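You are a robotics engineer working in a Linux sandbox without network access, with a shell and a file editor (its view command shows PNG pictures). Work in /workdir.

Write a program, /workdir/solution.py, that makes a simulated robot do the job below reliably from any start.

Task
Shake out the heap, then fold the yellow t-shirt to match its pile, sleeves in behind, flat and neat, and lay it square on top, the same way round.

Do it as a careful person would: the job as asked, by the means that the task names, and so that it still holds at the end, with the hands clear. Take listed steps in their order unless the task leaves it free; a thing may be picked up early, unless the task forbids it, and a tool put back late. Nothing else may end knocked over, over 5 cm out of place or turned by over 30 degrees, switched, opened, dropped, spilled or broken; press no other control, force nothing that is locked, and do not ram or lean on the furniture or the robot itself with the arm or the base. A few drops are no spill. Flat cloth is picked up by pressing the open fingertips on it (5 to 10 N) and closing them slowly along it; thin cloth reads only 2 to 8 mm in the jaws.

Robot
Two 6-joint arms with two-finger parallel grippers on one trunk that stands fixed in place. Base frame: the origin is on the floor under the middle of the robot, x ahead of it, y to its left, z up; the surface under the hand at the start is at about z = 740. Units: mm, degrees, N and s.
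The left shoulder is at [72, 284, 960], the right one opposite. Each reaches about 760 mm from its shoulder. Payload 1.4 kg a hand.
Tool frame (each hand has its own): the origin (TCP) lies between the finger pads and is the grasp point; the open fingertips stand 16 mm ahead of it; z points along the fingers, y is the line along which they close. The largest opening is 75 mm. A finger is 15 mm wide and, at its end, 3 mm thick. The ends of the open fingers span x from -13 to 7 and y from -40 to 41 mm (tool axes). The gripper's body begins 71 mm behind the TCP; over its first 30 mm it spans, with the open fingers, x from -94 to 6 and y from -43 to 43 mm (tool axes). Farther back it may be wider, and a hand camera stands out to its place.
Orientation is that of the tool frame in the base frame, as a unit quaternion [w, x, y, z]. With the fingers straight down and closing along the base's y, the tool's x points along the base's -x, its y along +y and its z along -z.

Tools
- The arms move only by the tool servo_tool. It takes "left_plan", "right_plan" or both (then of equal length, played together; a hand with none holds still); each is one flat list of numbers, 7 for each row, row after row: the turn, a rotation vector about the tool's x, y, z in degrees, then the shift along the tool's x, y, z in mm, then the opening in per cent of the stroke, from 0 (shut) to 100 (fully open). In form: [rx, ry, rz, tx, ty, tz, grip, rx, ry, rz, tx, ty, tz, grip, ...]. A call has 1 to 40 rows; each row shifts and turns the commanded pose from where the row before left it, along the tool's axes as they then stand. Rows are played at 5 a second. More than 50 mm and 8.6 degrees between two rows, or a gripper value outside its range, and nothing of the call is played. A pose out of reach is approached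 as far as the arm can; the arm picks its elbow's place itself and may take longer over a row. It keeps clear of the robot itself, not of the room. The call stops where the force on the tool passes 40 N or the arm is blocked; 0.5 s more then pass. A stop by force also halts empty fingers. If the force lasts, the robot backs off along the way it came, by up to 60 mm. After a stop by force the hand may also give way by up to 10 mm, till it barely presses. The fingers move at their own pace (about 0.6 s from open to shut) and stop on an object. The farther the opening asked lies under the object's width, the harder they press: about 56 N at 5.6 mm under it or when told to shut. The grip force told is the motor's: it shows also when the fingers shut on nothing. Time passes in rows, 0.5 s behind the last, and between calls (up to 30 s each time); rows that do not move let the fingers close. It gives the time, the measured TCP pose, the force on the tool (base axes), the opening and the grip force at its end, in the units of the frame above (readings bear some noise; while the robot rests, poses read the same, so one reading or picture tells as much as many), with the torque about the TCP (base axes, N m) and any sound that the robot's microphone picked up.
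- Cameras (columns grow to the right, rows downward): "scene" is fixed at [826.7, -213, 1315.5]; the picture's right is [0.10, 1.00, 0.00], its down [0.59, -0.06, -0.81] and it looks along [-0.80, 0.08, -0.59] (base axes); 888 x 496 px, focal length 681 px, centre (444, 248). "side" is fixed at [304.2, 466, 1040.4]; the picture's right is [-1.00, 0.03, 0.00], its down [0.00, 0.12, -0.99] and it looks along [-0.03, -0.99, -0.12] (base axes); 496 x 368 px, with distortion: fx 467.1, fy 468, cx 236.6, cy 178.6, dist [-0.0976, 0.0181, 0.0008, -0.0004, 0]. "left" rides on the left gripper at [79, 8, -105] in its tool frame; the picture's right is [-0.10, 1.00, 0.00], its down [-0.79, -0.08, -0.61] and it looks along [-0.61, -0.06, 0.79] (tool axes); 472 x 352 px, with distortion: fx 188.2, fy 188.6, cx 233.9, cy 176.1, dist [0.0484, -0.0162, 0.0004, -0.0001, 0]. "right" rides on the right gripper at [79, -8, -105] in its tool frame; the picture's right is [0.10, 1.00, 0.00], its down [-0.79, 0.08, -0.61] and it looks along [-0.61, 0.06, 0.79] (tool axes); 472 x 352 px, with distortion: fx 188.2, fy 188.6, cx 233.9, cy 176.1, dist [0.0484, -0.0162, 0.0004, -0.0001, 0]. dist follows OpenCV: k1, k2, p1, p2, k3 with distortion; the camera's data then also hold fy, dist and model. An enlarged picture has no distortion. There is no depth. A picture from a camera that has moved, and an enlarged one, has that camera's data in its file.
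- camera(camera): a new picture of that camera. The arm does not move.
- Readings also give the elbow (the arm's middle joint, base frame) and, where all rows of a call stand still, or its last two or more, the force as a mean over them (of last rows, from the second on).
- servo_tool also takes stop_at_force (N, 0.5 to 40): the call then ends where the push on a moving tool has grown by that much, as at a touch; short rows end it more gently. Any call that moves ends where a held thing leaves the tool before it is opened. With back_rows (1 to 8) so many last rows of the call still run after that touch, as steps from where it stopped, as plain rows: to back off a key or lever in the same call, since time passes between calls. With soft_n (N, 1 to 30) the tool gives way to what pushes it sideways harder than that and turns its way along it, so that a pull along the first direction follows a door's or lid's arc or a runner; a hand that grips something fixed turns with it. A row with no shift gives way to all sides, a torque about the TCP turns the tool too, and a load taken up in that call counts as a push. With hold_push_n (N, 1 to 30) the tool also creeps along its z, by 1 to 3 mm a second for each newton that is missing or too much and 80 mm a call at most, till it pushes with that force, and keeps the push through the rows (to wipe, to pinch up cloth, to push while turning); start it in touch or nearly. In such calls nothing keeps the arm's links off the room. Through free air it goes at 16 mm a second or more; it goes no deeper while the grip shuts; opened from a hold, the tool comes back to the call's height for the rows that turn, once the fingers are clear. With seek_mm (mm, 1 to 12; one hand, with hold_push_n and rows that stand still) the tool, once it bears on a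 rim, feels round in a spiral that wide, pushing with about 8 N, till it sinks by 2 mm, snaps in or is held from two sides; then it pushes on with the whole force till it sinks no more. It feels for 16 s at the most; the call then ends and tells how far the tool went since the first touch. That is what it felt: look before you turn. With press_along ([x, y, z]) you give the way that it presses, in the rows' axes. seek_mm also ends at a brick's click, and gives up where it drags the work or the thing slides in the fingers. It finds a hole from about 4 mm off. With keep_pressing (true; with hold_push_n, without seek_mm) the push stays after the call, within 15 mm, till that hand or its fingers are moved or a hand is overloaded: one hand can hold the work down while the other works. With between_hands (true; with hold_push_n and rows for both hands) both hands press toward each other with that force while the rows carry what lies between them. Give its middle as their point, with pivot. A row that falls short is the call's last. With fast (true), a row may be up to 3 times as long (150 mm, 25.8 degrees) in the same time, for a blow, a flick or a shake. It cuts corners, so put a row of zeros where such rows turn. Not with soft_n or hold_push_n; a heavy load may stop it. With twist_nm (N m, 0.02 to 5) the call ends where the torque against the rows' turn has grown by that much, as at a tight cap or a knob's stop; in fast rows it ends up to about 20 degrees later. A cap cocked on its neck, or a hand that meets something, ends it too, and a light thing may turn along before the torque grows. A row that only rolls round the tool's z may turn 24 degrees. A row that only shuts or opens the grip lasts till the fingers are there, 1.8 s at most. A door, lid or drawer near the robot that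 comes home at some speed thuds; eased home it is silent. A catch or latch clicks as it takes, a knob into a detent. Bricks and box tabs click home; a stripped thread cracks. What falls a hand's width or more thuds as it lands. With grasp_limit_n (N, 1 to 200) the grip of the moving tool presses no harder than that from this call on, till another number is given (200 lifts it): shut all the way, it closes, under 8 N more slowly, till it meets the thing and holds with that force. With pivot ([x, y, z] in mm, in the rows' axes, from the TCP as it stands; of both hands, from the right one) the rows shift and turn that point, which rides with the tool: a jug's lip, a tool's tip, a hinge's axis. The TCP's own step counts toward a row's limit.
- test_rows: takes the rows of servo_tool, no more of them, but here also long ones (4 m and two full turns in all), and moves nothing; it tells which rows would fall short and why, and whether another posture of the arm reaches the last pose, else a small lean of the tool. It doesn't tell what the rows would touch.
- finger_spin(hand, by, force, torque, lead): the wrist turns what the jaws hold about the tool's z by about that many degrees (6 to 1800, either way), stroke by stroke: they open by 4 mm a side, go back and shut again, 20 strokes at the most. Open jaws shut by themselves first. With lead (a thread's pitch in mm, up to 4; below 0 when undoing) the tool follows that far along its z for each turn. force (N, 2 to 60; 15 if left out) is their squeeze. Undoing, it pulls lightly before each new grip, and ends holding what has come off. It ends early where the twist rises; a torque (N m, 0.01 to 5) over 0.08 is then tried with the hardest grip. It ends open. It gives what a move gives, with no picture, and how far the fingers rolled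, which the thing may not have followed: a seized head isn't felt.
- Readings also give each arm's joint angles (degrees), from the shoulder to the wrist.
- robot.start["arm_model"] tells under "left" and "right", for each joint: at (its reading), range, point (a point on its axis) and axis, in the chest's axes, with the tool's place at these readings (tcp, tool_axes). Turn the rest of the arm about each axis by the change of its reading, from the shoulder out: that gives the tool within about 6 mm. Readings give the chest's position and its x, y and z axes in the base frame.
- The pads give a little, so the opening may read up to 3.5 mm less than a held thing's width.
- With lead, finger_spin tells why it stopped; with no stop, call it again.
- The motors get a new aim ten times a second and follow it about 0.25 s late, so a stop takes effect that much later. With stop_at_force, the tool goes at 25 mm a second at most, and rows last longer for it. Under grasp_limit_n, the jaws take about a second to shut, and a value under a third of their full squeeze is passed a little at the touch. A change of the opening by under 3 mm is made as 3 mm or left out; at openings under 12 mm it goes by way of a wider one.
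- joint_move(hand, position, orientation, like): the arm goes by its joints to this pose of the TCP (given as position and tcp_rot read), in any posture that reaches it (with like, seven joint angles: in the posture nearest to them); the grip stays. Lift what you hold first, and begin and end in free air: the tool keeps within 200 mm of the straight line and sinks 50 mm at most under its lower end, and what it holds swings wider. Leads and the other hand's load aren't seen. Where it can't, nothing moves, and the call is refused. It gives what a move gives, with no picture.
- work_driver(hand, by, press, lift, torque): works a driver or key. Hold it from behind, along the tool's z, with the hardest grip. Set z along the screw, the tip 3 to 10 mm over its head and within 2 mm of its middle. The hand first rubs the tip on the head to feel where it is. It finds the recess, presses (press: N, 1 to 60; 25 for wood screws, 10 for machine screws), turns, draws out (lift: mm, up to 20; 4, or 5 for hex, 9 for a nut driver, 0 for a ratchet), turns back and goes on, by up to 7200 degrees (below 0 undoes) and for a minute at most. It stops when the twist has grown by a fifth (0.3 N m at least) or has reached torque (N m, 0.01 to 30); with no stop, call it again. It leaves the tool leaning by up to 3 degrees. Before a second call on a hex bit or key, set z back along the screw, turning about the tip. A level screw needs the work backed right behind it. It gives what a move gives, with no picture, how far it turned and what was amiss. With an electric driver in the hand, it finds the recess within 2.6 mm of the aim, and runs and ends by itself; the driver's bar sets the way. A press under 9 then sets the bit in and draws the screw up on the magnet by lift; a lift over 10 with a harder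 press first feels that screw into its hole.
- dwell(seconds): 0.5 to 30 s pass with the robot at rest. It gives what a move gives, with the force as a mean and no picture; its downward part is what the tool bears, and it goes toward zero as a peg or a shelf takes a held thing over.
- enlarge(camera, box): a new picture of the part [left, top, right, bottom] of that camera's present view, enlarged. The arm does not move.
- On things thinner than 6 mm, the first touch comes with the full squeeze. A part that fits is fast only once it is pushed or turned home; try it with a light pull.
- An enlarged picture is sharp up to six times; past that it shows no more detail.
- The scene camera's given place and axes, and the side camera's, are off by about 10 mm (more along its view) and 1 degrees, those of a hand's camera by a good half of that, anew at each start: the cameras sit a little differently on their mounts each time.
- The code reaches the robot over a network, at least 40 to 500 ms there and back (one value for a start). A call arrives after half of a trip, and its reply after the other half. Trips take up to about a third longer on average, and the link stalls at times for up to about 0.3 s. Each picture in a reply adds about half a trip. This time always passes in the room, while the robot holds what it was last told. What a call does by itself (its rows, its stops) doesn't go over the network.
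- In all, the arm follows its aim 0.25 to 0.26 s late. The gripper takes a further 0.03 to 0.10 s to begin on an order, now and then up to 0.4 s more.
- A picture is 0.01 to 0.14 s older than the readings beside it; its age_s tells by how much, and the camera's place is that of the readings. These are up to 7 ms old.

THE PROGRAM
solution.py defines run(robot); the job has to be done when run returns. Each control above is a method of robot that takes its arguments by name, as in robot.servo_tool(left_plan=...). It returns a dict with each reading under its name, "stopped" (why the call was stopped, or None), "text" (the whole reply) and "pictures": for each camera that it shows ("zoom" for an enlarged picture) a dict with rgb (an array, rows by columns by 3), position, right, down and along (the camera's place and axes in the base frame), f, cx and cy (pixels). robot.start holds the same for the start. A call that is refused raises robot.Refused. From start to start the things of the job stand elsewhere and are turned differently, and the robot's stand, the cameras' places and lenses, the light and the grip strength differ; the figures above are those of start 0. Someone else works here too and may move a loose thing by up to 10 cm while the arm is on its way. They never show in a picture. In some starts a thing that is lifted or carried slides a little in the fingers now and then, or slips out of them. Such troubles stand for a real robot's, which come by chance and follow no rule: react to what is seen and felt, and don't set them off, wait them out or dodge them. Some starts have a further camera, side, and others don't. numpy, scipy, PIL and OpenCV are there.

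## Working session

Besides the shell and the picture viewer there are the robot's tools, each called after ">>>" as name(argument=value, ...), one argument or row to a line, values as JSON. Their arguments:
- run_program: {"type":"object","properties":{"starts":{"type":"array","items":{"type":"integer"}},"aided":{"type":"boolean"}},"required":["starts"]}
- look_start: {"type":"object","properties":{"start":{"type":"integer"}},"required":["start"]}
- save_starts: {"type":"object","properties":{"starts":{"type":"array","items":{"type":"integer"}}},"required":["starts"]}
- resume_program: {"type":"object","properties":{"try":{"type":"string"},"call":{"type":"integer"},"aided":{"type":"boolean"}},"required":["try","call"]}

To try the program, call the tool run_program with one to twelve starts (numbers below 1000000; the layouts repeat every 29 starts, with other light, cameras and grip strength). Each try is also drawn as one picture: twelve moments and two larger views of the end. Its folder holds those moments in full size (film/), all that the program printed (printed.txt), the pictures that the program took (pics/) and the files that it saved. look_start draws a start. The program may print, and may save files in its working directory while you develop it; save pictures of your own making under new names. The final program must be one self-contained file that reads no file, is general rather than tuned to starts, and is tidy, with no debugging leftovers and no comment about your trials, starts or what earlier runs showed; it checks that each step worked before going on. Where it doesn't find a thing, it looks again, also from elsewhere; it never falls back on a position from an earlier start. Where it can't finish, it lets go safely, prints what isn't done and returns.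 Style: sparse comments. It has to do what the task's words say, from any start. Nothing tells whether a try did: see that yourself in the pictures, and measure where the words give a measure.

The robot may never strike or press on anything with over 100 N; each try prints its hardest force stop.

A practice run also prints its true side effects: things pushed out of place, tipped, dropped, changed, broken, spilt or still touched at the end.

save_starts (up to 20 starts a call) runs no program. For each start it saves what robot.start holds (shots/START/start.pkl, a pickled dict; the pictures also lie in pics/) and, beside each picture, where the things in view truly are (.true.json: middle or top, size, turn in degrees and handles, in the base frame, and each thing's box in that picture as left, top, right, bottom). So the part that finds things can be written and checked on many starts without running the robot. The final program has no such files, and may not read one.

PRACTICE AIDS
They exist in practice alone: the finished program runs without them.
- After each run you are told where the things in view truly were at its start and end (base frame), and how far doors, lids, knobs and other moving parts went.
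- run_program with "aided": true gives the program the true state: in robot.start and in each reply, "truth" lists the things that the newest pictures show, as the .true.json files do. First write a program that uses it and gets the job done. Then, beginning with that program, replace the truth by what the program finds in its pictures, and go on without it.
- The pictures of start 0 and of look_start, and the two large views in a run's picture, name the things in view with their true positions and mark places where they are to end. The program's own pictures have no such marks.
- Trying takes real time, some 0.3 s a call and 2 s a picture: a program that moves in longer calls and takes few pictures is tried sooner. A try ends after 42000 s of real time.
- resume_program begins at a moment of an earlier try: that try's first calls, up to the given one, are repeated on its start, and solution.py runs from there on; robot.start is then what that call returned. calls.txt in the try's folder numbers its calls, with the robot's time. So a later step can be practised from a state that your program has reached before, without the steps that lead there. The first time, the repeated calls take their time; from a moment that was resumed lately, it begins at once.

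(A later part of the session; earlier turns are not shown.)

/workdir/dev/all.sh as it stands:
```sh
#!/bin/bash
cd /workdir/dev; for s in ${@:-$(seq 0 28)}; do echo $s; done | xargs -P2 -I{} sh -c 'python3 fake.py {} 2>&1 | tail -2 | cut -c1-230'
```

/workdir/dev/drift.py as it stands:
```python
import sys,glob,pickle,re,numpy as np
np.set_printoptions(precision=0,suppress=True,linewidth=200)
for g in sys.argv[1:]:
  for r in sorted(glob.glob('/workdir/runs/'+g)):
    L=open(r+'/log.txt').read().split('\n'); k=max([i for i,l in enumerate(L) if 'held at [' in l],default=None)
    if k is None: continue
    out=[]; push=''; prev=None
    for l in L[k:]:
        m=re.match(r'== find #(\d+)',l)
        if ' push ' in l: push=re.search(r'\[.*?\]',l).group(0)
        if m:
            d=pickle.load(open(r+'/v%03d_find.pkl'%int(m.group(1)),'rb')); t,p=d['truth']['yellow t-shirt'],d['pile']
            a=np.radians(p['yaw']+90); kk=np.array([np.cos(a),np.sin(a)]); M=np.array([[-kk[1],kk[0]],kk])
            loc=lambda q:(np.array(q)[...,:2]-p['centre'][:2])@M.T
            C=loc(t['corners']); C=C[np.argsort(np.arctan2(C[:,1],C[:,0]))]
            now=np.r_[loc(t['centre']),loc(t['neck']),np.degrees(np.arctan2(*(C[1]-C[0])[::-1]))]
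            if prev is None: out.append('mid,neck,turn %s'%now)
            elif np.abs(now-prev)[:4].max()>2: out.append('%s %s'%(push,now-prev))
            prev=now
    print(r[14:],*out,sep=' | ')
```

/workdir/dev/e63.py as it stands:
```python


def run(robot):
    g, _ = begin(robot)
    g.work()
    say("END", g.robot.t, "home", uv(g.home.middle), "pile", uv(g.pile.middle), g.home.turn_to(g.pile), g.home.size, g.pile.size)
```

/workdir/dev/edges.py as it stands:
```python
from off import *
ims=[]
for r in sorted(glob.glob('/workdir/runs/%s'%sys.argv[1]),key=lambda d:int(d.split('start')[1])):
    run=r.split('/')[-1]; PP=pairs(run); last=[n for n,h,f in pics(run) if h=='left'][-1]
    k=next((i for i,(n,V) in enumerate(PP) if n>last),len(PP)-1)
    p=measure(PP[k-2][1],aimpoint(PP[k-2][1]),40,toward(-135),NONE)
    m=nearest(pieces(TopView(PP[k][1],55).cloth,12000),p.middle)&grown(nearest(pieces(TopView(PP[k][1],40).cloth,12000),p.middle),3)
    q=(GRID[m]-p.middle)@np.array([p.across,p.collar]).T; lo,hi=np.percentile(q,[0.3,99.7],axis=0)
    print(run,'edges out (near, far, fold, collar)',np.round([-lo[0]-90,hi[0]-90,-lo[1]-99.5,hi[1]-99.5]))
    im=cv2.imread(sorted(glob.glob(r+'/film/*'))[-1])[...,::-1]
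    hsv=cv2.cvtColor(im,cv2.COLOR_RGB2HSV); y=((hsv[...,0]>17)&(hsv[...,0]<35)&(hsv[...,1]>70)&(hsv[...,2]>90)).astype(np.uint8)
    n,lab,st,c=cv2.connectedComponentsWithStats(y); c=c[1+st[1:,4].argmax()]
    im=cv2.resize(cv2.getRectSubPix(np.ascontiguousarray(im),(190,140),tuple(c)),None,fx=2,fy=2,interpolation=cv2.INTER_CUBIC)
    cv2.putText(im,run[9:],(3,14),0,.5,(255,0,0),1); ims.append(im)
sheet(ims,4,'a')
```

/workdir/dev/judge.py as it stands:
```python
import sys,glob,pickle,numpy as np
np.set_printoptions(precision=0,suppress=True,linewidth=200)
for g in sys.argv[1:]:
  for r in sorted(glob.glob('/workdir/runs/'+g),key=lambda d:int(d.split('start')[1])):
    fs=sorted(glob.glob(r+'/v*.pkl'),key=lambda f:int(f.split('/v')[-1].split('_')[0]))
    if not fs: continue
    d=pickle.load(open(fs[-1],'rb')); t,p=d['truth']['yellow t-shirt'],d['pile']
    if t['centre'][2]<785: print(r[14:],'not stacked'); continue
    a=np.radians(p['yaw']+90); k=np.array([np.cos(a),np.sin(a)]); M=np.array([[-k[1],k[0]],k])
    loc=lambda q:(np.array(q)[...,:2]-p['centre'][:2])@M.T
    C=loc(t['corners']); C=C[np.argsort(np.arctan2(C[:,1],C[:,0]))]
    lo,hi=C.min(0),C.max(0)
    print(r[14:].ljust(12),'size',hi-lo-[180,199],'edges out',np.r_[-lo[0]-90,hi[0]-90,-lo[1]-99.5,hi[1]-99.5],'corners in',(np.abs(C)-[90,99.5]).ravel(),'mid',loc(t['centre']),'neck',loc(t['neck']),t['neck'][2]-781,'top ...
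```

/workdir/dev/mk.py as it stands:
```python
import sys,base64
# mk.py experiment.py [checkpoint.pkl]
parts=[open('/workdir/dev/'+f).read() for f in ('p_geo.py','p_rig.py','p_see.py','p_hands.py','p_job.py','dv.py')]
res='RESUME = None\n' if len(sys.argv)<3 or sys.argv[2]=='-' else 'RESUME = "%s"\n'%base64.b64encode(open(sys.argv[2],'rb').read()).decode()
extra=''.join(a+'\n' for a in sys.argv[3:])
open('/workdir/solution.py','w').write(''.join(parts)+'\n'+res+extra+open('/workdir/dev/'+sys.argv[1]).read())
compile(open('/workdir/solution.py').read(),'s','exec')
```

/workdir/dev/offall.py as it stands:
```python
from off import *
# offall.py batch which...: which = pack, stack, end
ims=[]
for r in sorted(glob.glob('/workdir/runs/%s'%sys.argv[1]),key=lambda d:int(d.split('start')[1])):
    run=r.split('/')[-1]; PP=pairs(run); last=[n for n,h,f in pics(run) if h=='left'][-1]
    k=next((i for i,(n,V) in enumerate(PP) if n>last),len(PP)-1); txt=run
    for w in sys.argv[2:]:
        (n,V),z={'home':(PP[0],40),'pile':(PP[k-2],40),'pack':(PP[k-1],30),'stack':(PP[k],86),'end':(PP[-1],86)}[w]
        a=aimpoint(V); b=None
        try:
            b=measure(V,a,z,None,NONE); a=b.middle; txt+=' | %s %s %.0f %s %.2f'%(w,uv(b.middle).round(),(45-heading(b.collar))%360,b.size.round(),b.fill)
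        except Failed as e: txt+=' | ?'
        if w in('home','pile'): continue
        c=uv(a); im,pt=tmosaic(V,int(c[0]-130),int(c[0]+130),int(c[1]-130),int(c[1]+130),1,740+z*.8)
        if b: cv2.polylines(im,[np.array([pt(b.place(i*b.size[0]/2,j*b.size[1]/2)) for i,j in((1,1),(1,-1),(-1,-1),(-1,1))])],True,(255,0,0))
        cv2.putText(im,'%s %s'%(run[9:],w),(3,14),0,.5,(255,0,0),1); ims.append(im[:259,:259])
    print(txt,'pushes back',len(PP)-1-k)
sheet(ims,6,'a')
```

```bash
cd /workdir/dev && cat ../runs/093_start79/log.txt; python3 drift.py '093*'; python3 judge.py '093*'
```

```text
    held at [ ]
== find #329 t=455 real 2 top 820.0 open 0.27 (293, 581, 183) (300, 585, 185)
    box [289. 582.] theta 184 [169. 178.] fill 0.95
    way [-95.   0.] 4.42 7.65
on pile  #331 t=460.0 r uv [264. 565. 787.] err [13. 10. 27.] F [-0. -1.  3.] open 0.0 st [58. -0. 90.]
drawn    #333 t=462.9 r uv [158. 565. 784.] err [17.  9. 25.] F [ 2. -0.  3.] open 0.0 st [58. -0. 90.]
== find #338 t=468 real 69 top 818.0 open 0.27 (204, 580, 179) (210, 583, 181)
    box [200. 580.] theta 178 [169. 179.] fill 0.96
    push [  1 -54 180] [335. 666.] 84.02
behind   #340 t=472.4 r uv [149. 465. 749.] err [-1. -1. -0.] F [-1. -1.  0.] open 0.0 st [ 32. -20.  90.]
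pushing  #341 t=475.8 r uv [143. 531. 747.] err [ 0. -1.  1.] F [ 0. -0.  1.] open 0.0 st [ 32. -14.  90.]
pushing  #342 t=479.5 r uv [150. 605. 747.] err [-1. -2.  1.] F [ 1. -1.  0.] open 0.0 st [35.  0. 90.]
pushing  #343 t=483.1 r uv [189. 670. 748.] err [-1. -0.  3.] F [-0. -2.  1.] open 0.0 st [42. 10. 90.]
pushing  #344 t=486.6 r uv [248. 711. 746.] err [-3.  3.  2.] F [-2. -2.  0.] open 0.0 st [50.  9. 90.]
pushed   #344 t=486.6 r uv [248. 711. 746.] err [-3.  3.  2.] F [-2. -2.  0.] open 0.0 st [50.  9. 90.]
== find #349 t=492 real 211 top 818.0 open 0.28 (339, 670, 83) (342, 662, 86)
    box [333. 653.] theta 86 [174. 182.] fill 0.91
END 492.0 home [333. 652.] pile [333. 653.] 5.457942962646484 [162. 193.] [174. 182.]
093_start79 | mid,neck,turn [  5. -16.   0.  74.  -4.] |  [-0.  2. -2.  7.  1.] | [  1 -54 180] [ 1.  1.  2. -0.  0.]
093_start79  size [ -0. -19.] edges out [ -7.   7.   1. -19.] corners in [-11.  -8. -12.   1.   7. -19.  -7. -36.] mid [  6. -14.] neck [ 0. 81.] 8.0 top 37.0 0.28
```

```bash
cd /workdir/dev && python3 mk.py e63.py && ./all.sh 0 2 19 21; python3 final.py && mkdir -p old/c21a && cp p_*.py ../solution.py old/c21a/
```

```text
start 2 ['END 316.5999999999999 home [377. 623.] pile [366. 629.] 2.3353195190429688 [173. 196.] [139. 171.]'] pushes 4 slides 1
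start 0 ['END 360.1999999999999 home [474. 641.] pile [459. 635.] -2.8218841552734375 [181. 197.] [138. 170.]'] pushes 4 slides 1
start 19 ['END 369.1999999999997 home [378. 697.] pile [371. 697.] -3.012783050537138 [170. 203.] [142. 166.]'] pushes 4 slides 2
start 21 ['END 353.2 home [339. 661.] pile [336. 652.] -0.5464897155761719 [172. 198.] [140. 170.]'] pushes 4 slides 1
unused: []
attrs never read: set()
1602 lines, longest 165
```

>>> run_program(
  starts=[141,142,143,144,145,146,147,148,149,150,155,161],
  aided=false,
)

```text
start 141: the program ran to its end; ended at 457 s after 351 calls; force stops 0; side effects: none; picture: runs/094_start141/film.png
truly, at the start (base frame, mm): yellow t-shirt middle [401.0, -243.0, 773.0], its own corners (two of the hem, then the upper outer ends) [[326.0, -189.0, 750.0], [365.0, -263.0, 741.0], [410.0, -346.0, 745.0], [432.0, -153.0, 741.0]], the middle of its top edge [488.0, -274.0, 745.0], 21% lying open; steel pot middle [198.0, -467.0, 768.0], turned 135.0 degrees; door middle [475.0, 546.0, 999.0], turned to 0.0 degrees (shut 0.0, open 100.0); door lever middle [679.0, 342.0, 1021.0], turned to -0.0 degrees (shut 0.0, open 40.0); wooden caddy middle [251.0, -675.0, 756.0], turned -135.0 degrees
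truly, at the end (base frame, mm): yellow t-shirt middle [751.0, -84.0, 792.0], its own corners (two of the hem, then the upper outer ends) [[831.0, -98.0, 788.0], [817.0, -133.0, 797.0], [785.0, -103.0, 797.0], [762.0, -110.0, 786.0]], the middle of its top edge [832.0, -110.0, 797.0], 32% lying open; door middle [475.0, 546.0, 999.0], turned to 0.0 degrees (shut 0.0, open 100.0); folded yellow t-shirt middle [763.0, -104.0, 770.0], turned -109.0 degrees; folded yellow t-shirt middle [759.0, -109.0, 750.0], turned -110.0 degrees; door lever middle [679.0, 342.0, 1021.0], turned to -0.0 degrees (shut 0.0, open 40.0)
truly, parts that move: door turns from 0 (shut) to 100 (open) degrees: 0 at the start, 0 to 0 on the way, 0 at the end; door lever turns from 0 (shut) to 40 (open) degrees: -0 at the start, -0 to -0 on the way, -0 at the end

start 142: the program ran to its end; ended at 558 s after 403 calls; force stops 0; side effects: none; picture: runs/094_start142/film.png
truly, at the start (base frame, mm): yellow t-shirt middle [436.0, -279.0, 773.0], its own corners (two of the hem, then the upper outer ends) [[361.0, -224.0, 750.0], [400.0, -298.0, 741.0], [445.0, -381.0, 745.0], [468.0, -188.0, 741.0]], the middle of its top edge [524.0, -309.0, 745.0], 21% lying open; steel pot middle [233.0, -502.0, 768.0], turned 135.0 degrees; brass sieve middle [171.0, -543.0, 764.0], turned 135.0 degrees; splash ring middle [133.0, -602.0, 747.0], turned 135.0 degrees; wooden caddy middle [286.0, -711.0, 756.0], turned -135.0 degrees; washer lid middle [54.0, -624.0, 750.0], turned 135.0 degrees
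truly, at the end (base frame, mm): yellow t-shirt middle [757.0, -112.0, 793.0], its own corners (two of the hem, then the upper outer ends) [[807.0, -116.0, 794.0], [793.0, -129.0, 785.0], [789.0, -100.0, 792.0], [749.0, -166.0, 792.0]], the middle of its top edge [831.0, -188.0, 783.0], 30% lying open; door middle [511.0, 511.0, 999.0], turned to 0.0 degrees (shut 0.0, open 100.0); folded yellow t-shirt middle [763.0, -115.0, 770.0], turned -130.0 degrees; folded yellow t-shirt middle [760.0, -108.0, 750.0], turned -129.0 degrees; door lever middle [715.0, 306.0, 1021.0], turned to -0.0 degrees (shut 0.0, open 40.0)
truly, parts that move: door turns from 0 (shut) to 100 (open) degrees: 0 at the start, 0 to 0 on the way, 0 at the end; door lever turns from 0 (shut) to 40 (open) degrees: -0 at the start, -0 to -0 on the way, -0 at the end

start 143: the program ran to its end; ended at 471 s after 324 calls; force stops 0; side effects: none; picture: runs/094_start143/film.png
truly, at the start (base frame, mm): yellow t-shirt middle [436.0, -279.0, 773.0], its own corners (two of the hem, then the upper outer ends) [[361.0, -224.0, 750.0], [400.0, -298.0, 741.0], [445.0, -381.0, 745.0], [468.0, -188.0, 741.0]], the middle of its top edge [524.0, -309.0, 745.0], 21% lying open; steel pot middle [233.0, -502.0, 768.0], turned 135.0 degrees; brass sieve middle [171.0, -543.0, 764.0], turned 135.0 degrees; splash ring middle [133.0, -602.0, 747.0], turned 135.0 degrees; wooden caddy middle [286.0, -711.0, 756.0], turned -135.0 degrees; washer lid middle [54.0, -624.0, 750.0], turned 135.0 degrees
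truly, at the end (base frame, mm): yellow t-shirt middle [760.0, -84.0, 794.0], its own corners (two of the hem, then the upper outer ends) [[831.0, -115.0, 790.0], [803.0, -115.0, 793.0], [771.0, -56.0, 798.0], [782.0, -74.0, 786.0]], the middle of its top edge [823.0, -151.0, 789.0], 29% lying open; door middle [511.0, 511.0, 999.0], turned to 0.0 degrees (shut 0.0, open 100.0); folded yellow t-shirt middle [765.0, -94.0, 770.0], turned -132.0 degrees; folded yellow t-shirt middle [760.0, -88.0, 750.0], turned -131.0 degrees; door lever middle [715.0, 306.0, 1021.0], turned to -0.0 degrees (shut 0.0, open 40.0)
truly, parts that move: door turns from 0 (shut) to 100 (open) degrees: 0 at the start, 0 to 0 on the way, 0 at the end; door lever turns from 0 (shut) to 40 (open) degrees: -0 at the start, -0 to -0 on the way, -0 at the end

start 144: the program ran to its end; ended at 789 s after 582 calls; force stops 0; side effects: none; picture: runs/094_start144/film.png
truly, at the start (base frame, mm): yellow t-shirt middle [434.0, -209.0, 773.0], its own corners (two of the hem, then the upper outer ends) [[509.0, -264.0, 750.0], [469.0, -190.0, 741.0], [424.0, -107.0, 745.0], [402.0, -300.0, 741.0]], the middle of its top edge [346.0, -178.0, 745.0], 21% lying open; steel pot middle [233.0, -431.0, 768.0], turned 135.0 degrees; brass sieve middle [171.0, -472.0, 764.0], turned 135.0 degrees; splash ring middle [133.0, -532.0, 747.0], turned 135.0 degrees; wooden caddy middle [286.0, -640.0, 756.0], turned -135.0 degrees; washer lid middle [54.0, -554.0, 750.0], turned 135.0 degrees
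truly, at the end (base frame, mm): yellow t-shirt middle [735.0, 8.0, 793.0], its own corners (two of the hem, then the upper outer ends) [[773.0, -47.0, 788.0], [752.0, -53.0, 786.0], [768.0, 19.0, 790.0], [700.0, -15.0, 789.0]], the middle of its top edge [767.0, -88.0, 788.0], 29% lying open; steel pot middle [233.0, -431.0, 768.0], turned 135.0 degrees; brass sieve middle [171.0, -472.0, 764.0], turned 135.0 degrees; splash ring middle [133.0, -532.0, 747.0], turned 135.0 degrees; door middle [511.0, 581.0, 999.0], turned to 0.0 degrees (shut 0.0, open 100.0); wooden caddy middle [286.0, -640.0, 756.0], turned -135.0 degrees; washer lid middle [54.0, -554.0, 750.0], turned 135.0 degrees
truly, parts that move: door turns from 0 (shut) to 100 (open) degrees: 0 at the start, 0 to 0 on the way, 0 at the end; door lever turns from 0 (shut) to 40 (open) degrees: -0 at the start, -0 to -0 on the way, -0 at the end
Not done: the pile is not back in its place

start 145: the program ran to its end; ended at 722 s after 537 calls; force stops 0; side effects: none; picture: runs/094_start145/film.png
truly, at the start (base frame, mm): yellow t-shirt middle [401.0, -243.0, 773.0], its own corners (two of the hem, then the upper outer ends) [[326.0, -189.0, 750.0], [365.0, -263.0, 741.0], [410.0, -346.0, 745.0], [432.0, -153.0, 741.0]], the middle of its top edge [488.0, -274.0, 745.0], 21% lying open; steel pot middle [198.0, -467.0, 768.0], turned 135.0 degrees; brass sieve middle [136.0, -508.0, 764.0], turned 135.0 degrees; splash ring middle [98.0, -567.0, 747.0], turned 135.0 degrees; wooden caddy middle [251.0, -675.0, 756.0], turned -135.0 degrees; washer lid middle [19.0, -589.0, 750.0], turned 135.0 degrees
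truly, at the end (base frame, mm): yellow t-shirt middle [758.0, -99.0, 793.0], its own corners (two of the hem, then the upper outer ends) [[797.0, -144.0, 794.0], [790.0, -158.0, 785.0], [766.0, -59.0, 798.0], [745.0, -149.0, 790.0]], the middle of its top edge [825.0, -161.0, 790.0], 29% lying open; door middle [475.0, 546.0, 999.0], turned to 0.0 degrees (shut 0.0, open 100.0); folded yellow t-shirt middle [775.0, -109.0, 770.0], turned -131.0 degrees; folded yellow t-shirt middle [772.0, -104.0, 750.0], turned -131.0 degrees; door lever middle [679.0, 342.0, 1021.0], turned to -0.0 degrees (shut 0.0, open 40.0)
truly, parts that move: door turns from 0 (shut) to 100 (open) degrees: 0 at the start, 0 to 0 on the way, 0 at the end; door lever turns from 0 (shut) to 40 (open) degrees: -0 at the start, -0 to -0 on the way, -0 at the end

start 146: the program ran to its end; ended at 441 s after 310 calls; force stops 0; side effects: none; picture: runs/094_start146/film.png
truly, at the start (base frame, mm): yellow t-shirt middle [434.0, -209.0, 773.0], its own corners (two of the hem, then the upper outer ends) [[509.0, -264.0, 750.0], [469.0, -190.0, 741.0], [424.0, -107.0, 745.0], [402.0, -300.0, 741.0]], the middle of its top edge [346.0, -178.0, 745.0], 21% lying open; steel pot middle [233.0, -431.0, 768.0], turned 135.0 degrees; brass sieve middle [171.0, -472.0, 764.0], turned 135.0 degrees; splash ring middle [133.0, -532.0, 747.0], turned 135.0 degrees; wooden caddy middle [286.0, -640.0, 756.0], turned -135.0 degrees; washer lid middle [54.0, -554.0, 750.0], turned 135.0 degrees
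truly, at the end (base frame, mm): yellow t-shirt middle [760.0, -77.0, 794.0], its own corners (two of the hem, then the upper outer ends) [[848.0, -98.0, 787.0], [789.0, -109.0, 789.0], [813.0, -64.0, 803.0], [749.0, -88.0, 791.0]], the middle of its top edge [811.0, -169.0, 778.0], 29% lying open; folded yellow t-shirt middle [757.0, -81.0, 770.0], turned -140.0 degrees; folded yellow t-shirt middle [754.0, -74.0, 750.0], turned -142.0 degrees; door middle [511.0, 581.0, 999.0], turned to 0.0 degrees (shut 0.0, open 100.0); door lever middle [715.0, 377.0, 1021.0], turned to -0.0 degrees (shut 0.0, open 40.0)
truly, parts that move: door turns from 0 (shut) to 100 (open) degrees: 0 at the start, 0 to 0 on the way, 0 at the end; door lever turns from 0 (shut) to 40 (open) degrees: -0 at the start, -0 to -0 on the way, -0 at the end

start 147: the program ran to its end; ended at 426 s after 304 calls; force stops 0; side effects: none; picture: runs/094_start147/film.png
truly, at the start (base frame, mm): yellow t-shirt middle [398.0, -315.0, 773.0], its own corners (two of the hem, then the upper outer ends) [[473.0, -370.0, 750.0], [434.0, -296.0, 741.0], [389.0, -213.0, 745.0], [367.0, -406.0, 741.0]], the middle of its top edge [311.0, -285.0, 745.0], 21% lying open; steel pot middle [198.0, -537.0, 768.0], turned 135.0 degrees; brass sieve middle [136.0, -578.0, 764.0], turned 135.0 degrees; splash ring middle [98.0, -638.0, 747.0], turned 135.0 degrees
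truly, at the end (base frame, mm): yellow t-shirt middle [701.0, -154.0, 794.0], its own corners (two of the hem, then the upper outer ends) [[783.0, -206.0, 787.0], [751.0, -201.0, 795.0], [733.0, -101.0, 797.0], [663.0, -149.0, 786.0]], the middle of its top edge [777.0, -211.0, 793.0], 25% lying open; door middle [475.0, 475.0, 999.0], turned to 0.0 degrees (shut 0.0, open 100.0); folded yellow t-shirt middle [709.0, -159.0, 770.0], turned -131.0 degrees; folded yellow t-shirt middle [707.0, -151.0, 750.0], turned -132.0 degrees; door lever middle [679.0, 271.0, 1021.0], turned to -0.0 degrees (shut 0.0, open 40.0)
truly, parts that move: door turns from 0 (shut) to 100 (open) degrees: 0 at the start, 0 to 0 on the way, 0 at the end; door lever turns from 0 (shut) to 40 (open) degrees: -0 at the start, -0 to -0 on the way, -0 at the end

start 148: the program ran to its end; ended at 474 s after 289 calls; force stops 0; side effects: none; picture: runs/094_start148/film.png
truly, at the start (base frame, mm): yellow t-shirt middle [398.0, -245.0, 773.0], its own corners (two of the hem, then the upper outer ends) [[473.0, -299.0, 750.0], [434.0, -225.0, 741.0], [389.0, -142.0, 745.0], [367.0, -335.0, 741.0]], the middle of its top edge [311.0, -214.0, 745.0], 21% lying open; steel pot middle [198.0, -467.0, 768.0], turned 135.0 degrees; brass sieve middle [136.0, -508.0, 764.0], turned 135.0 degrees; splash ring middle [98.0, -567.0, 747.0], turned 135.0 degrees; wooden caddy middle [251.0, -675.0, 756.0], turned -135.0 degrees; washer lid middle [19.0, -589.0, 750.0], turned 135.0 degrees
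truly, at the end (base frame, mm): yellow t-shirt middle [750.0, -26.0, 794.0], its own corners (two of the hem, then the upper outer ends) [[806.0, -80.0, 789.0], [760.0, -101.0, 794.0], [713.0, -74.0, 794.0], [737.0, -27.0, 790.0]], the middle of its top edge [806.0, -96.0, 790.0], 29% lying open; door middle [475.0, 546.0, 999.0], turned to 0.0 degrees (shut 0.0, open 100.0); folded yellow t-shirt middle [754.0, -31.0, 770.0], turned -145.0 degrees; folded yellow t-shirt middle [737.0, -29.0, 750.0], turned -152.0 degrees; door lever middle [679.0, 342.0, 1021.0], turned to -0.0 degrees (shut 0.0, open 40.0)
truly, parts that move: door turns from 0 (shut) to 100 (open) degrees: 0 at the start, 0 to 0 on the way, 0 at the end; door lever turns from 0 (shut) to 40 (open) degrees: -0 at the start, -0 to -0 on the way, -0 at the end

start 149: the program ran to its end; ended at 398 s after 289 calls; force stops 0; side effects: none; picture: runs/094_start149/film.png
truly, at the start (base frame, mm): yellow t-shirt middle [398.0, -245.0, 773.0], its own corners (two of the hem, then the upper outer ends) [[473.0, -299.0, 750.0], [434.0, -225.0, 741.0], [389.0, -142.0, 745.0], [367.0, -335.0, 741.0]], the middle of its top edge [311.0, -214.0, 745.0], 21% lying open; steel pot middle [198.0, -467.0, 768.0], turned 135.0 degrees; brass sieve middle [136.0, -508.0, 764.0], turned 135.0 degrees; splash ring middle [98.0, -567.0, 747.0], turned 135.0 degrees; wooden caddy middle [251.0, -675.0, 756.0], turned -135.0 degrees; washer lid middle [19.0, -589.0, 750.0], turned 135.0 degrees
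truly, at the end (base frame, mm): yellow t-shirt middle [750.0, -52.0, 795.0], its own corners (two of the hem, then the upper outer ends) [[832.0, -23.0, 786.0], [810.0, -74.0, 789.0], [770.0, -7.0, 802.0], [732.0, -70.0, 785.0]], the middle of its top edge [836.0, -59.0, 787.0], 26% lying open; door middle [475.0, 546.0, 999.0], turned to 0.0 degrees (shut 0.0, open 100.0); folded yellow t-shirt middle [754.0, -58.0, 770.0], turned -96.0 degrees; folded yellow t-shirt middle [741.0, -61.0, 750.0], turned -97.0 degrees; door lever middle [679.0, 342.0, 1021.0], turned to -0.0 degrees (shut 0.0, open 40.0)
truly, parts that move: door turns from 0 (shut) to 100 (open) degrees: 0 at the start, 0 to 0 on the way, 0 at the end; door lever turns from 0 (shut) to 40 (open) degrees: -0 at the start, -0 to -0 on the way, -0 at the end

start 150: the program ran to its end; ended at 1932 s after 1453 calls; force stops 0; side effects: none; picture: runs/094_start150/film.png
truly, at the start (base frame, mm): yellow t-shirt middle [434.0, -351.0, 773.0], its own corners (two of the hem, then the upper outer ends) [[509.0, -405.0, 750.0], [469.0, -331.0, 741.0], [424.0, -248.0, 745.0], [402.0, -441.0, 741.0]], the middle of its top edge [346.0, -320.0, 745.0], 21% lying open; steel pot middle [233.0, -573.0, 768.0], turned 135.0 degrees; brass sieve middle [171.0, -614.0, 764.0], turned 135.0 degrees
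truly, at the end (base frame, mm): yellow t-shirt middle [770.0, -99.0, 795.0], its own corners (two of the hem, then the upper outer ends) [[819.0, -136.0, 786.0], [801.0, -151.0, 786.0], [797.0, -54.0, 808.0], [759.0, -153.0, 790.0]], the middle of its top edge [828.0, -171.0, 789.0], 26% lying open; door middle [511.0, 440.0, 999.0], turned to 0.0 degrees (shut 0.0, open 100.0); folded yellow t-shirt middle [763.0, -106.0, 770.0], turned -136.0 degrees; folded yellow t-shirt middle [760.0, -100.0, 750.0], turned -137.0 degrees; door lever middle [715.0, 236.0, 1021.0], turned to -0.0 degrees (shut 0.0, open 40.0)
truly, parts that move: door turns from 0 (shut) to 100 (open) degrees: 0 at the start, 0 to 0 on the way, 0 at the end; door lever turns from 0 (shut) to 40 (open) degrees: -0 at the start, -0 to -0 on the way, -0 at the end

start 155: the program ran to its end; ended at 427 s after 331 calls; force stops 0; side effects: none; picture: runs/094_start155/film.png
truly, at the start (base frame, mm): yellow t-shirt middle [401.0, -314.0, 773.0], its own corners (two of the hem, then the upper outer ends) [[326.0, -260.0, 750.0], [365.0, -333.0, 741.0], [410.0, -416.0, 745.0], [432.0, -223.0, 741.0]], the middle of its top edge [488.0, -345.0, 745.0], 21% lying open; door middle [475.0, 475.0, 999.0], turned to 0.0 degrees (shut 0.0, open 100.0); steel pot middle [198.0, -537.0, 768.0], turned 135.0 degrees; brass sieve middle [136.0, -578.0, 764.0], turned 135.0 degrees; door lever middle [679.0, 271.0, 1021.0], turned to -0.0 degrees (shut 0.0, open 40.0); splash ring middle [98.0, -638.0, 747.0], turned 135.0 degrees; wooden caddy middle [251.0, -746.0, 756.0], turned -135.0 degrees; washer lid middle [19.0, -660.0, 750.0], turned 135.0 degrees
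truly, at the end (base frame, mm): yellow t-shirt middle [696.0, -120.0, 794.0], its own corners (two of the hem, then the upper outer ends) [[770.0, -157.0, 791.0], [739.0, -180.0, 794.0], [710.0, -126.0, 808.0], [677.0, -141.0, 785.0]], the middle of its top edge [748.0, -186.0, 794.0], 28% lying open; door middle [475.0, 475.0, 999.0], turned to 0.0 degrees (shut 0.0, open 100.0); folded yellow t-shirt middle [698.0, -121.0, 770.0], turned -134.0 degrees; folded yellow t-shirt middle [694.0, -115.0, 750.0], turned -135.0 degrees; door lever middle [679.0, 271.0, 1021.0], turned to -0.0 degrees (shut 0.0, open 40.0)
truly, parts that move: door turns from 0 (shut) to 100 (open) degrees: 0 at the start, 0 to 0 on the way, 0 at the end; door lever turns from 0 (shut) to 40 (open) degrees: -0 at the start, -0 to -0 on the way, -0 at the end

start 161: the program ran to its end; ended at 464 s after 320 calls; force stops 0; side effects: none; picture: runs/094_start161/film.png
truly, at the start (base frame, mm): yellow t-shirt middle [436.0, -279.0, 773.0], its own corners (two of the hem, then the upper outer ends) [[361.0, -224.0, 750.0], [400.0, -298.0, 741.0], [445.0, -381.0, 745.0], [468.0, -188.0, 741.0]], the middle of its top edge [524.0, -309.0, 745.0], 21% lying open; steel pot middle [233.0, -502.0, 768.0], turned 135.0 degrees; door middle [511.0, 511.0, 999.0], turned to 0.0 degrees (shut 0.0, open 100.0); brass sieve middle [171.0, -543.0, 764.0], turned 135.0 degrees; splash ring middle [133.0, -602.0, 747.0], turned 135.0 degrees; door lever middle [715.0, 306.0, 1021.0], turned to -0.0 degrees (shut 0.0, open 40.0); wooden caddy middle [286.0, -711.0, 756.0], turned -135.0 degrees; washer lid middle [54.0, -624.0, 750.0], turned 135.0 degrees
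truly, at the end (base frame, mm): yellow t-shirt middle [778.0, -173.0, 793.0], its own corners (two of the hem, then the upper outer ends) [[852.0, -180.0, 795.0], [827.0, -211.0, 797.0], [807.0, -148.0, 800.0], [761.0, -175.0, 785.0]], the middle of its top edge [859.0, -221.0, 789.0], 30% lying open; door middle [511.0, 511.0, 999.0], turned to 0.0 degrees (shut 0.0, open 100.0); folded yellow t-shirt middle [786.0, -180.0, 770.0], turned -112.0 degrees; folded yellow t-shirt middle [779.0, -176.0, 750.0], turned -111.0 degrees; door lever middle [715.0, 306.0, 1021.0], turned to -0.0 degrees (shut 0.0, open 40.0)
truly, parts that move: door turns from 0 (shut) to 100 (open) degrees: 0 at the start, 0 to 0 on the way, 0 at the end; door lever turns from 0 (shut) to 40 (open) degrees: -0 at the start, -0 to -0 on the way, -0 at the end
```

```bash
cd /workdir/dev && cat t090.py | head -20; python3 edges.py '094_*'; cp ../v/a.jpg ../v/c.jpg; python3 offall.py '094_*' home pack stack end; cat ../runs/094_*/printed.txt
```

```text
import numpy as np
np.set_printoptions(precision=0,suppress=True)
D={120:((751,-60),(836,-92),(751,-63),-101,(747,-68)),122:((762,-143),(810,-220),(765,-157),-147,(762,-151)),123:((771,-91),(785,-189),(773,-107),-161,(772,-97)),124:((720,2),(806,-34),(729,-10),-121,(733,-9)),
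125:((793,-87),(797,-173),(787,-102),-171,(785,-96)),127:((771,-39),(819,-122),(779,-37),-148,(776,-31)),128:((676,-21),(735,-81),(688,-34),-133,(686,-29)),129:((756,-124),(816,-191),(764,-125),-128,(763,-116)),
132:((790,-172),(865,-226),(774,-167),-132,(786,-180)),136:((664,-43),(717,-119),(682,-43),-124,(676,-42)),138:((698,-67),(779,-97),(717,-65),-110,(712,-59)),140:((675,-61),(719,-130),(676,-74),-146,(676,-70))}
for k,(m,n,p,y,lo) in D.items():
    t=np.radians(y+90); c=np.array([np.cos(t),np.sin(t)]); M=np.array([[-c[1],c[0]],c]); L=lambda q:M@(np.array(q)-p)
    print(k,'mid',L(m),'neck',L(n),'lower shirt',L(lo))
094_start141 edges out (near, far, fold, collar) [-1. 24.  0. 11.]
094_start142 edges out (near, far, fold, collar) [ 8.  6. -5.  4.]
094_start143 edges out (near, far, fold, collar) [ 5.  9. -4.  3.]
094_start144 edges out (near, far, fold, collar) [  3.   3. -10.  14.]
094_start145 edges out (near, far, fold, collar) [11. -3.  7.  3.]
094_start146 edges out (near, far, fold, collar) [-1.  3. -8. 15.]
094_start147 edges out (near, far, fold, collar) [ 1. -5. -4.  2.]
094_start148 edges out (near, far, fold, collar) [ 5. 12. -7.  3.]
094_start149 edges out (near, far, fold, collar) [-1.  4. -4.  2.]
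094_start150 edges out (near, far, fold, collar) [-0.  7. -6.  5.]
094_start155 edges out (near, far, fold, collar) [-0. -2. -3. 16.]
094_start161 edges out (near, far, fold, collar) [ 3. 18. -1.  0.]
094_start141 | home [473. 614.] 54 [167. 196.] 0.94 | pack [ 60. 476.] 185 [189. 197.] 0.92 | stack [290. 505.] 175 [191. 189.] 0.93 | end [477. 594.] 63 [201. 175.] 0.91 pushes back 5
094_start142 | home [467. 611.] 82 [163. 193.] 0.94 | pack [ 47. 524.] 195 [182. 186.] 0.92 | stack [284. 584.] 176 [175. 176.] 0.94 | end [451. 601.] 87 [170. 194.] 0.94 pushes back 2
094_start143 | home [441. 564.] 72 [165. 198.] 0.95 | pack [ 63. 515.] 182 [185. 186.] 0.94 | stack [299. 530.] 184 [180. 174.] 0.98 | end [474. 590.] 357 [188. 188.] 0.94 pushes back 2
094_start144 | home [489. 503.] 93 [165. 194.] 0.95 | pack [ 33. 462.] 200 [186. 184.] 0.90 | stack [245. 545.] 187 [173. 183.] 0.92 | end [515. 521.] 118 [175. 179.] 0.94 pushes back 3
094_start145 | home [460. 640.] 92 [164. 195.] 0.94 | pack [ 54. 475.] 180 [178. 190.] 0.91 | stack [287. 453.] 173 [177. 187.] 0.92 | end [460. 619.] 90 [180. 184.] 0.93 pushes back 2
094_start146 | home [484. 610.] 95 [163. 194.] 0.94 | pack [ 57. 485.] 182 [163. 191.] 0.94 | stack [294. 498.] 175 [170. 179.] 0.94 | end [474. 587.] 99 [168. 191.] 0.93 pushes back 2
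094_start147 | home [365. 608.] 95 [161. 195.] 0.94 | pack [ 59. 508.] 177 [162. 181.] 0.93 | stack [291. 502.] 162 [159. 179.] 0.97 | end [368. 596.] 90 [158. 191.] 0.93 pushes back 2
094_start148 | home [511. 549.] 90 [163. 194.] 0.94 | pack [ 65. 489.] 175 [181. 176.] 0.95 | stack [306. 475.] 169 [184. 169.] 0.94 | ? pushes back 2
094_start149 | home [470. 583.] 57 [163. 194.] 0.95 | pack [ 67. 473.] 182 [165. 182.] 0.95 | stack [307. 493.] 164 [170. 176.] 0.96 | end [476. 562.] 53 [169. 186.] 0.92 pushes back 2
094_start150 | home [456. 588.] 90 [163. 195.] 0.94 | pack [ 51. 552.] 194 [168. 187.] 0.92 | stack [284. 612.] 180 [172. 173.] 0.96 | end [467. 603.] 275 [176. 197.] 0.91 pushes back 3
094_start155 | home [390. 591.] 81 [163. 195.] 0.95 | pack [ 55. 520.] 180 [170. 192.] 0.90 | stack [289. 522.] 177 [166. 181.] 0.96 | end [405. 578.] 274 [172. 192.] 0.93 pushes back 1
094_start161 | home [404. 683.] 67 [164. 193.] 0.94 | pack [ 58. 514.] 184 [190. 182.] 0.94 | stack [294. 542.] 161 [181. 181.] 0.94 | end [413. 660.] 67 [182. 185.] 0.92 pushes back 2
Not done: the pile is not back in its place
```

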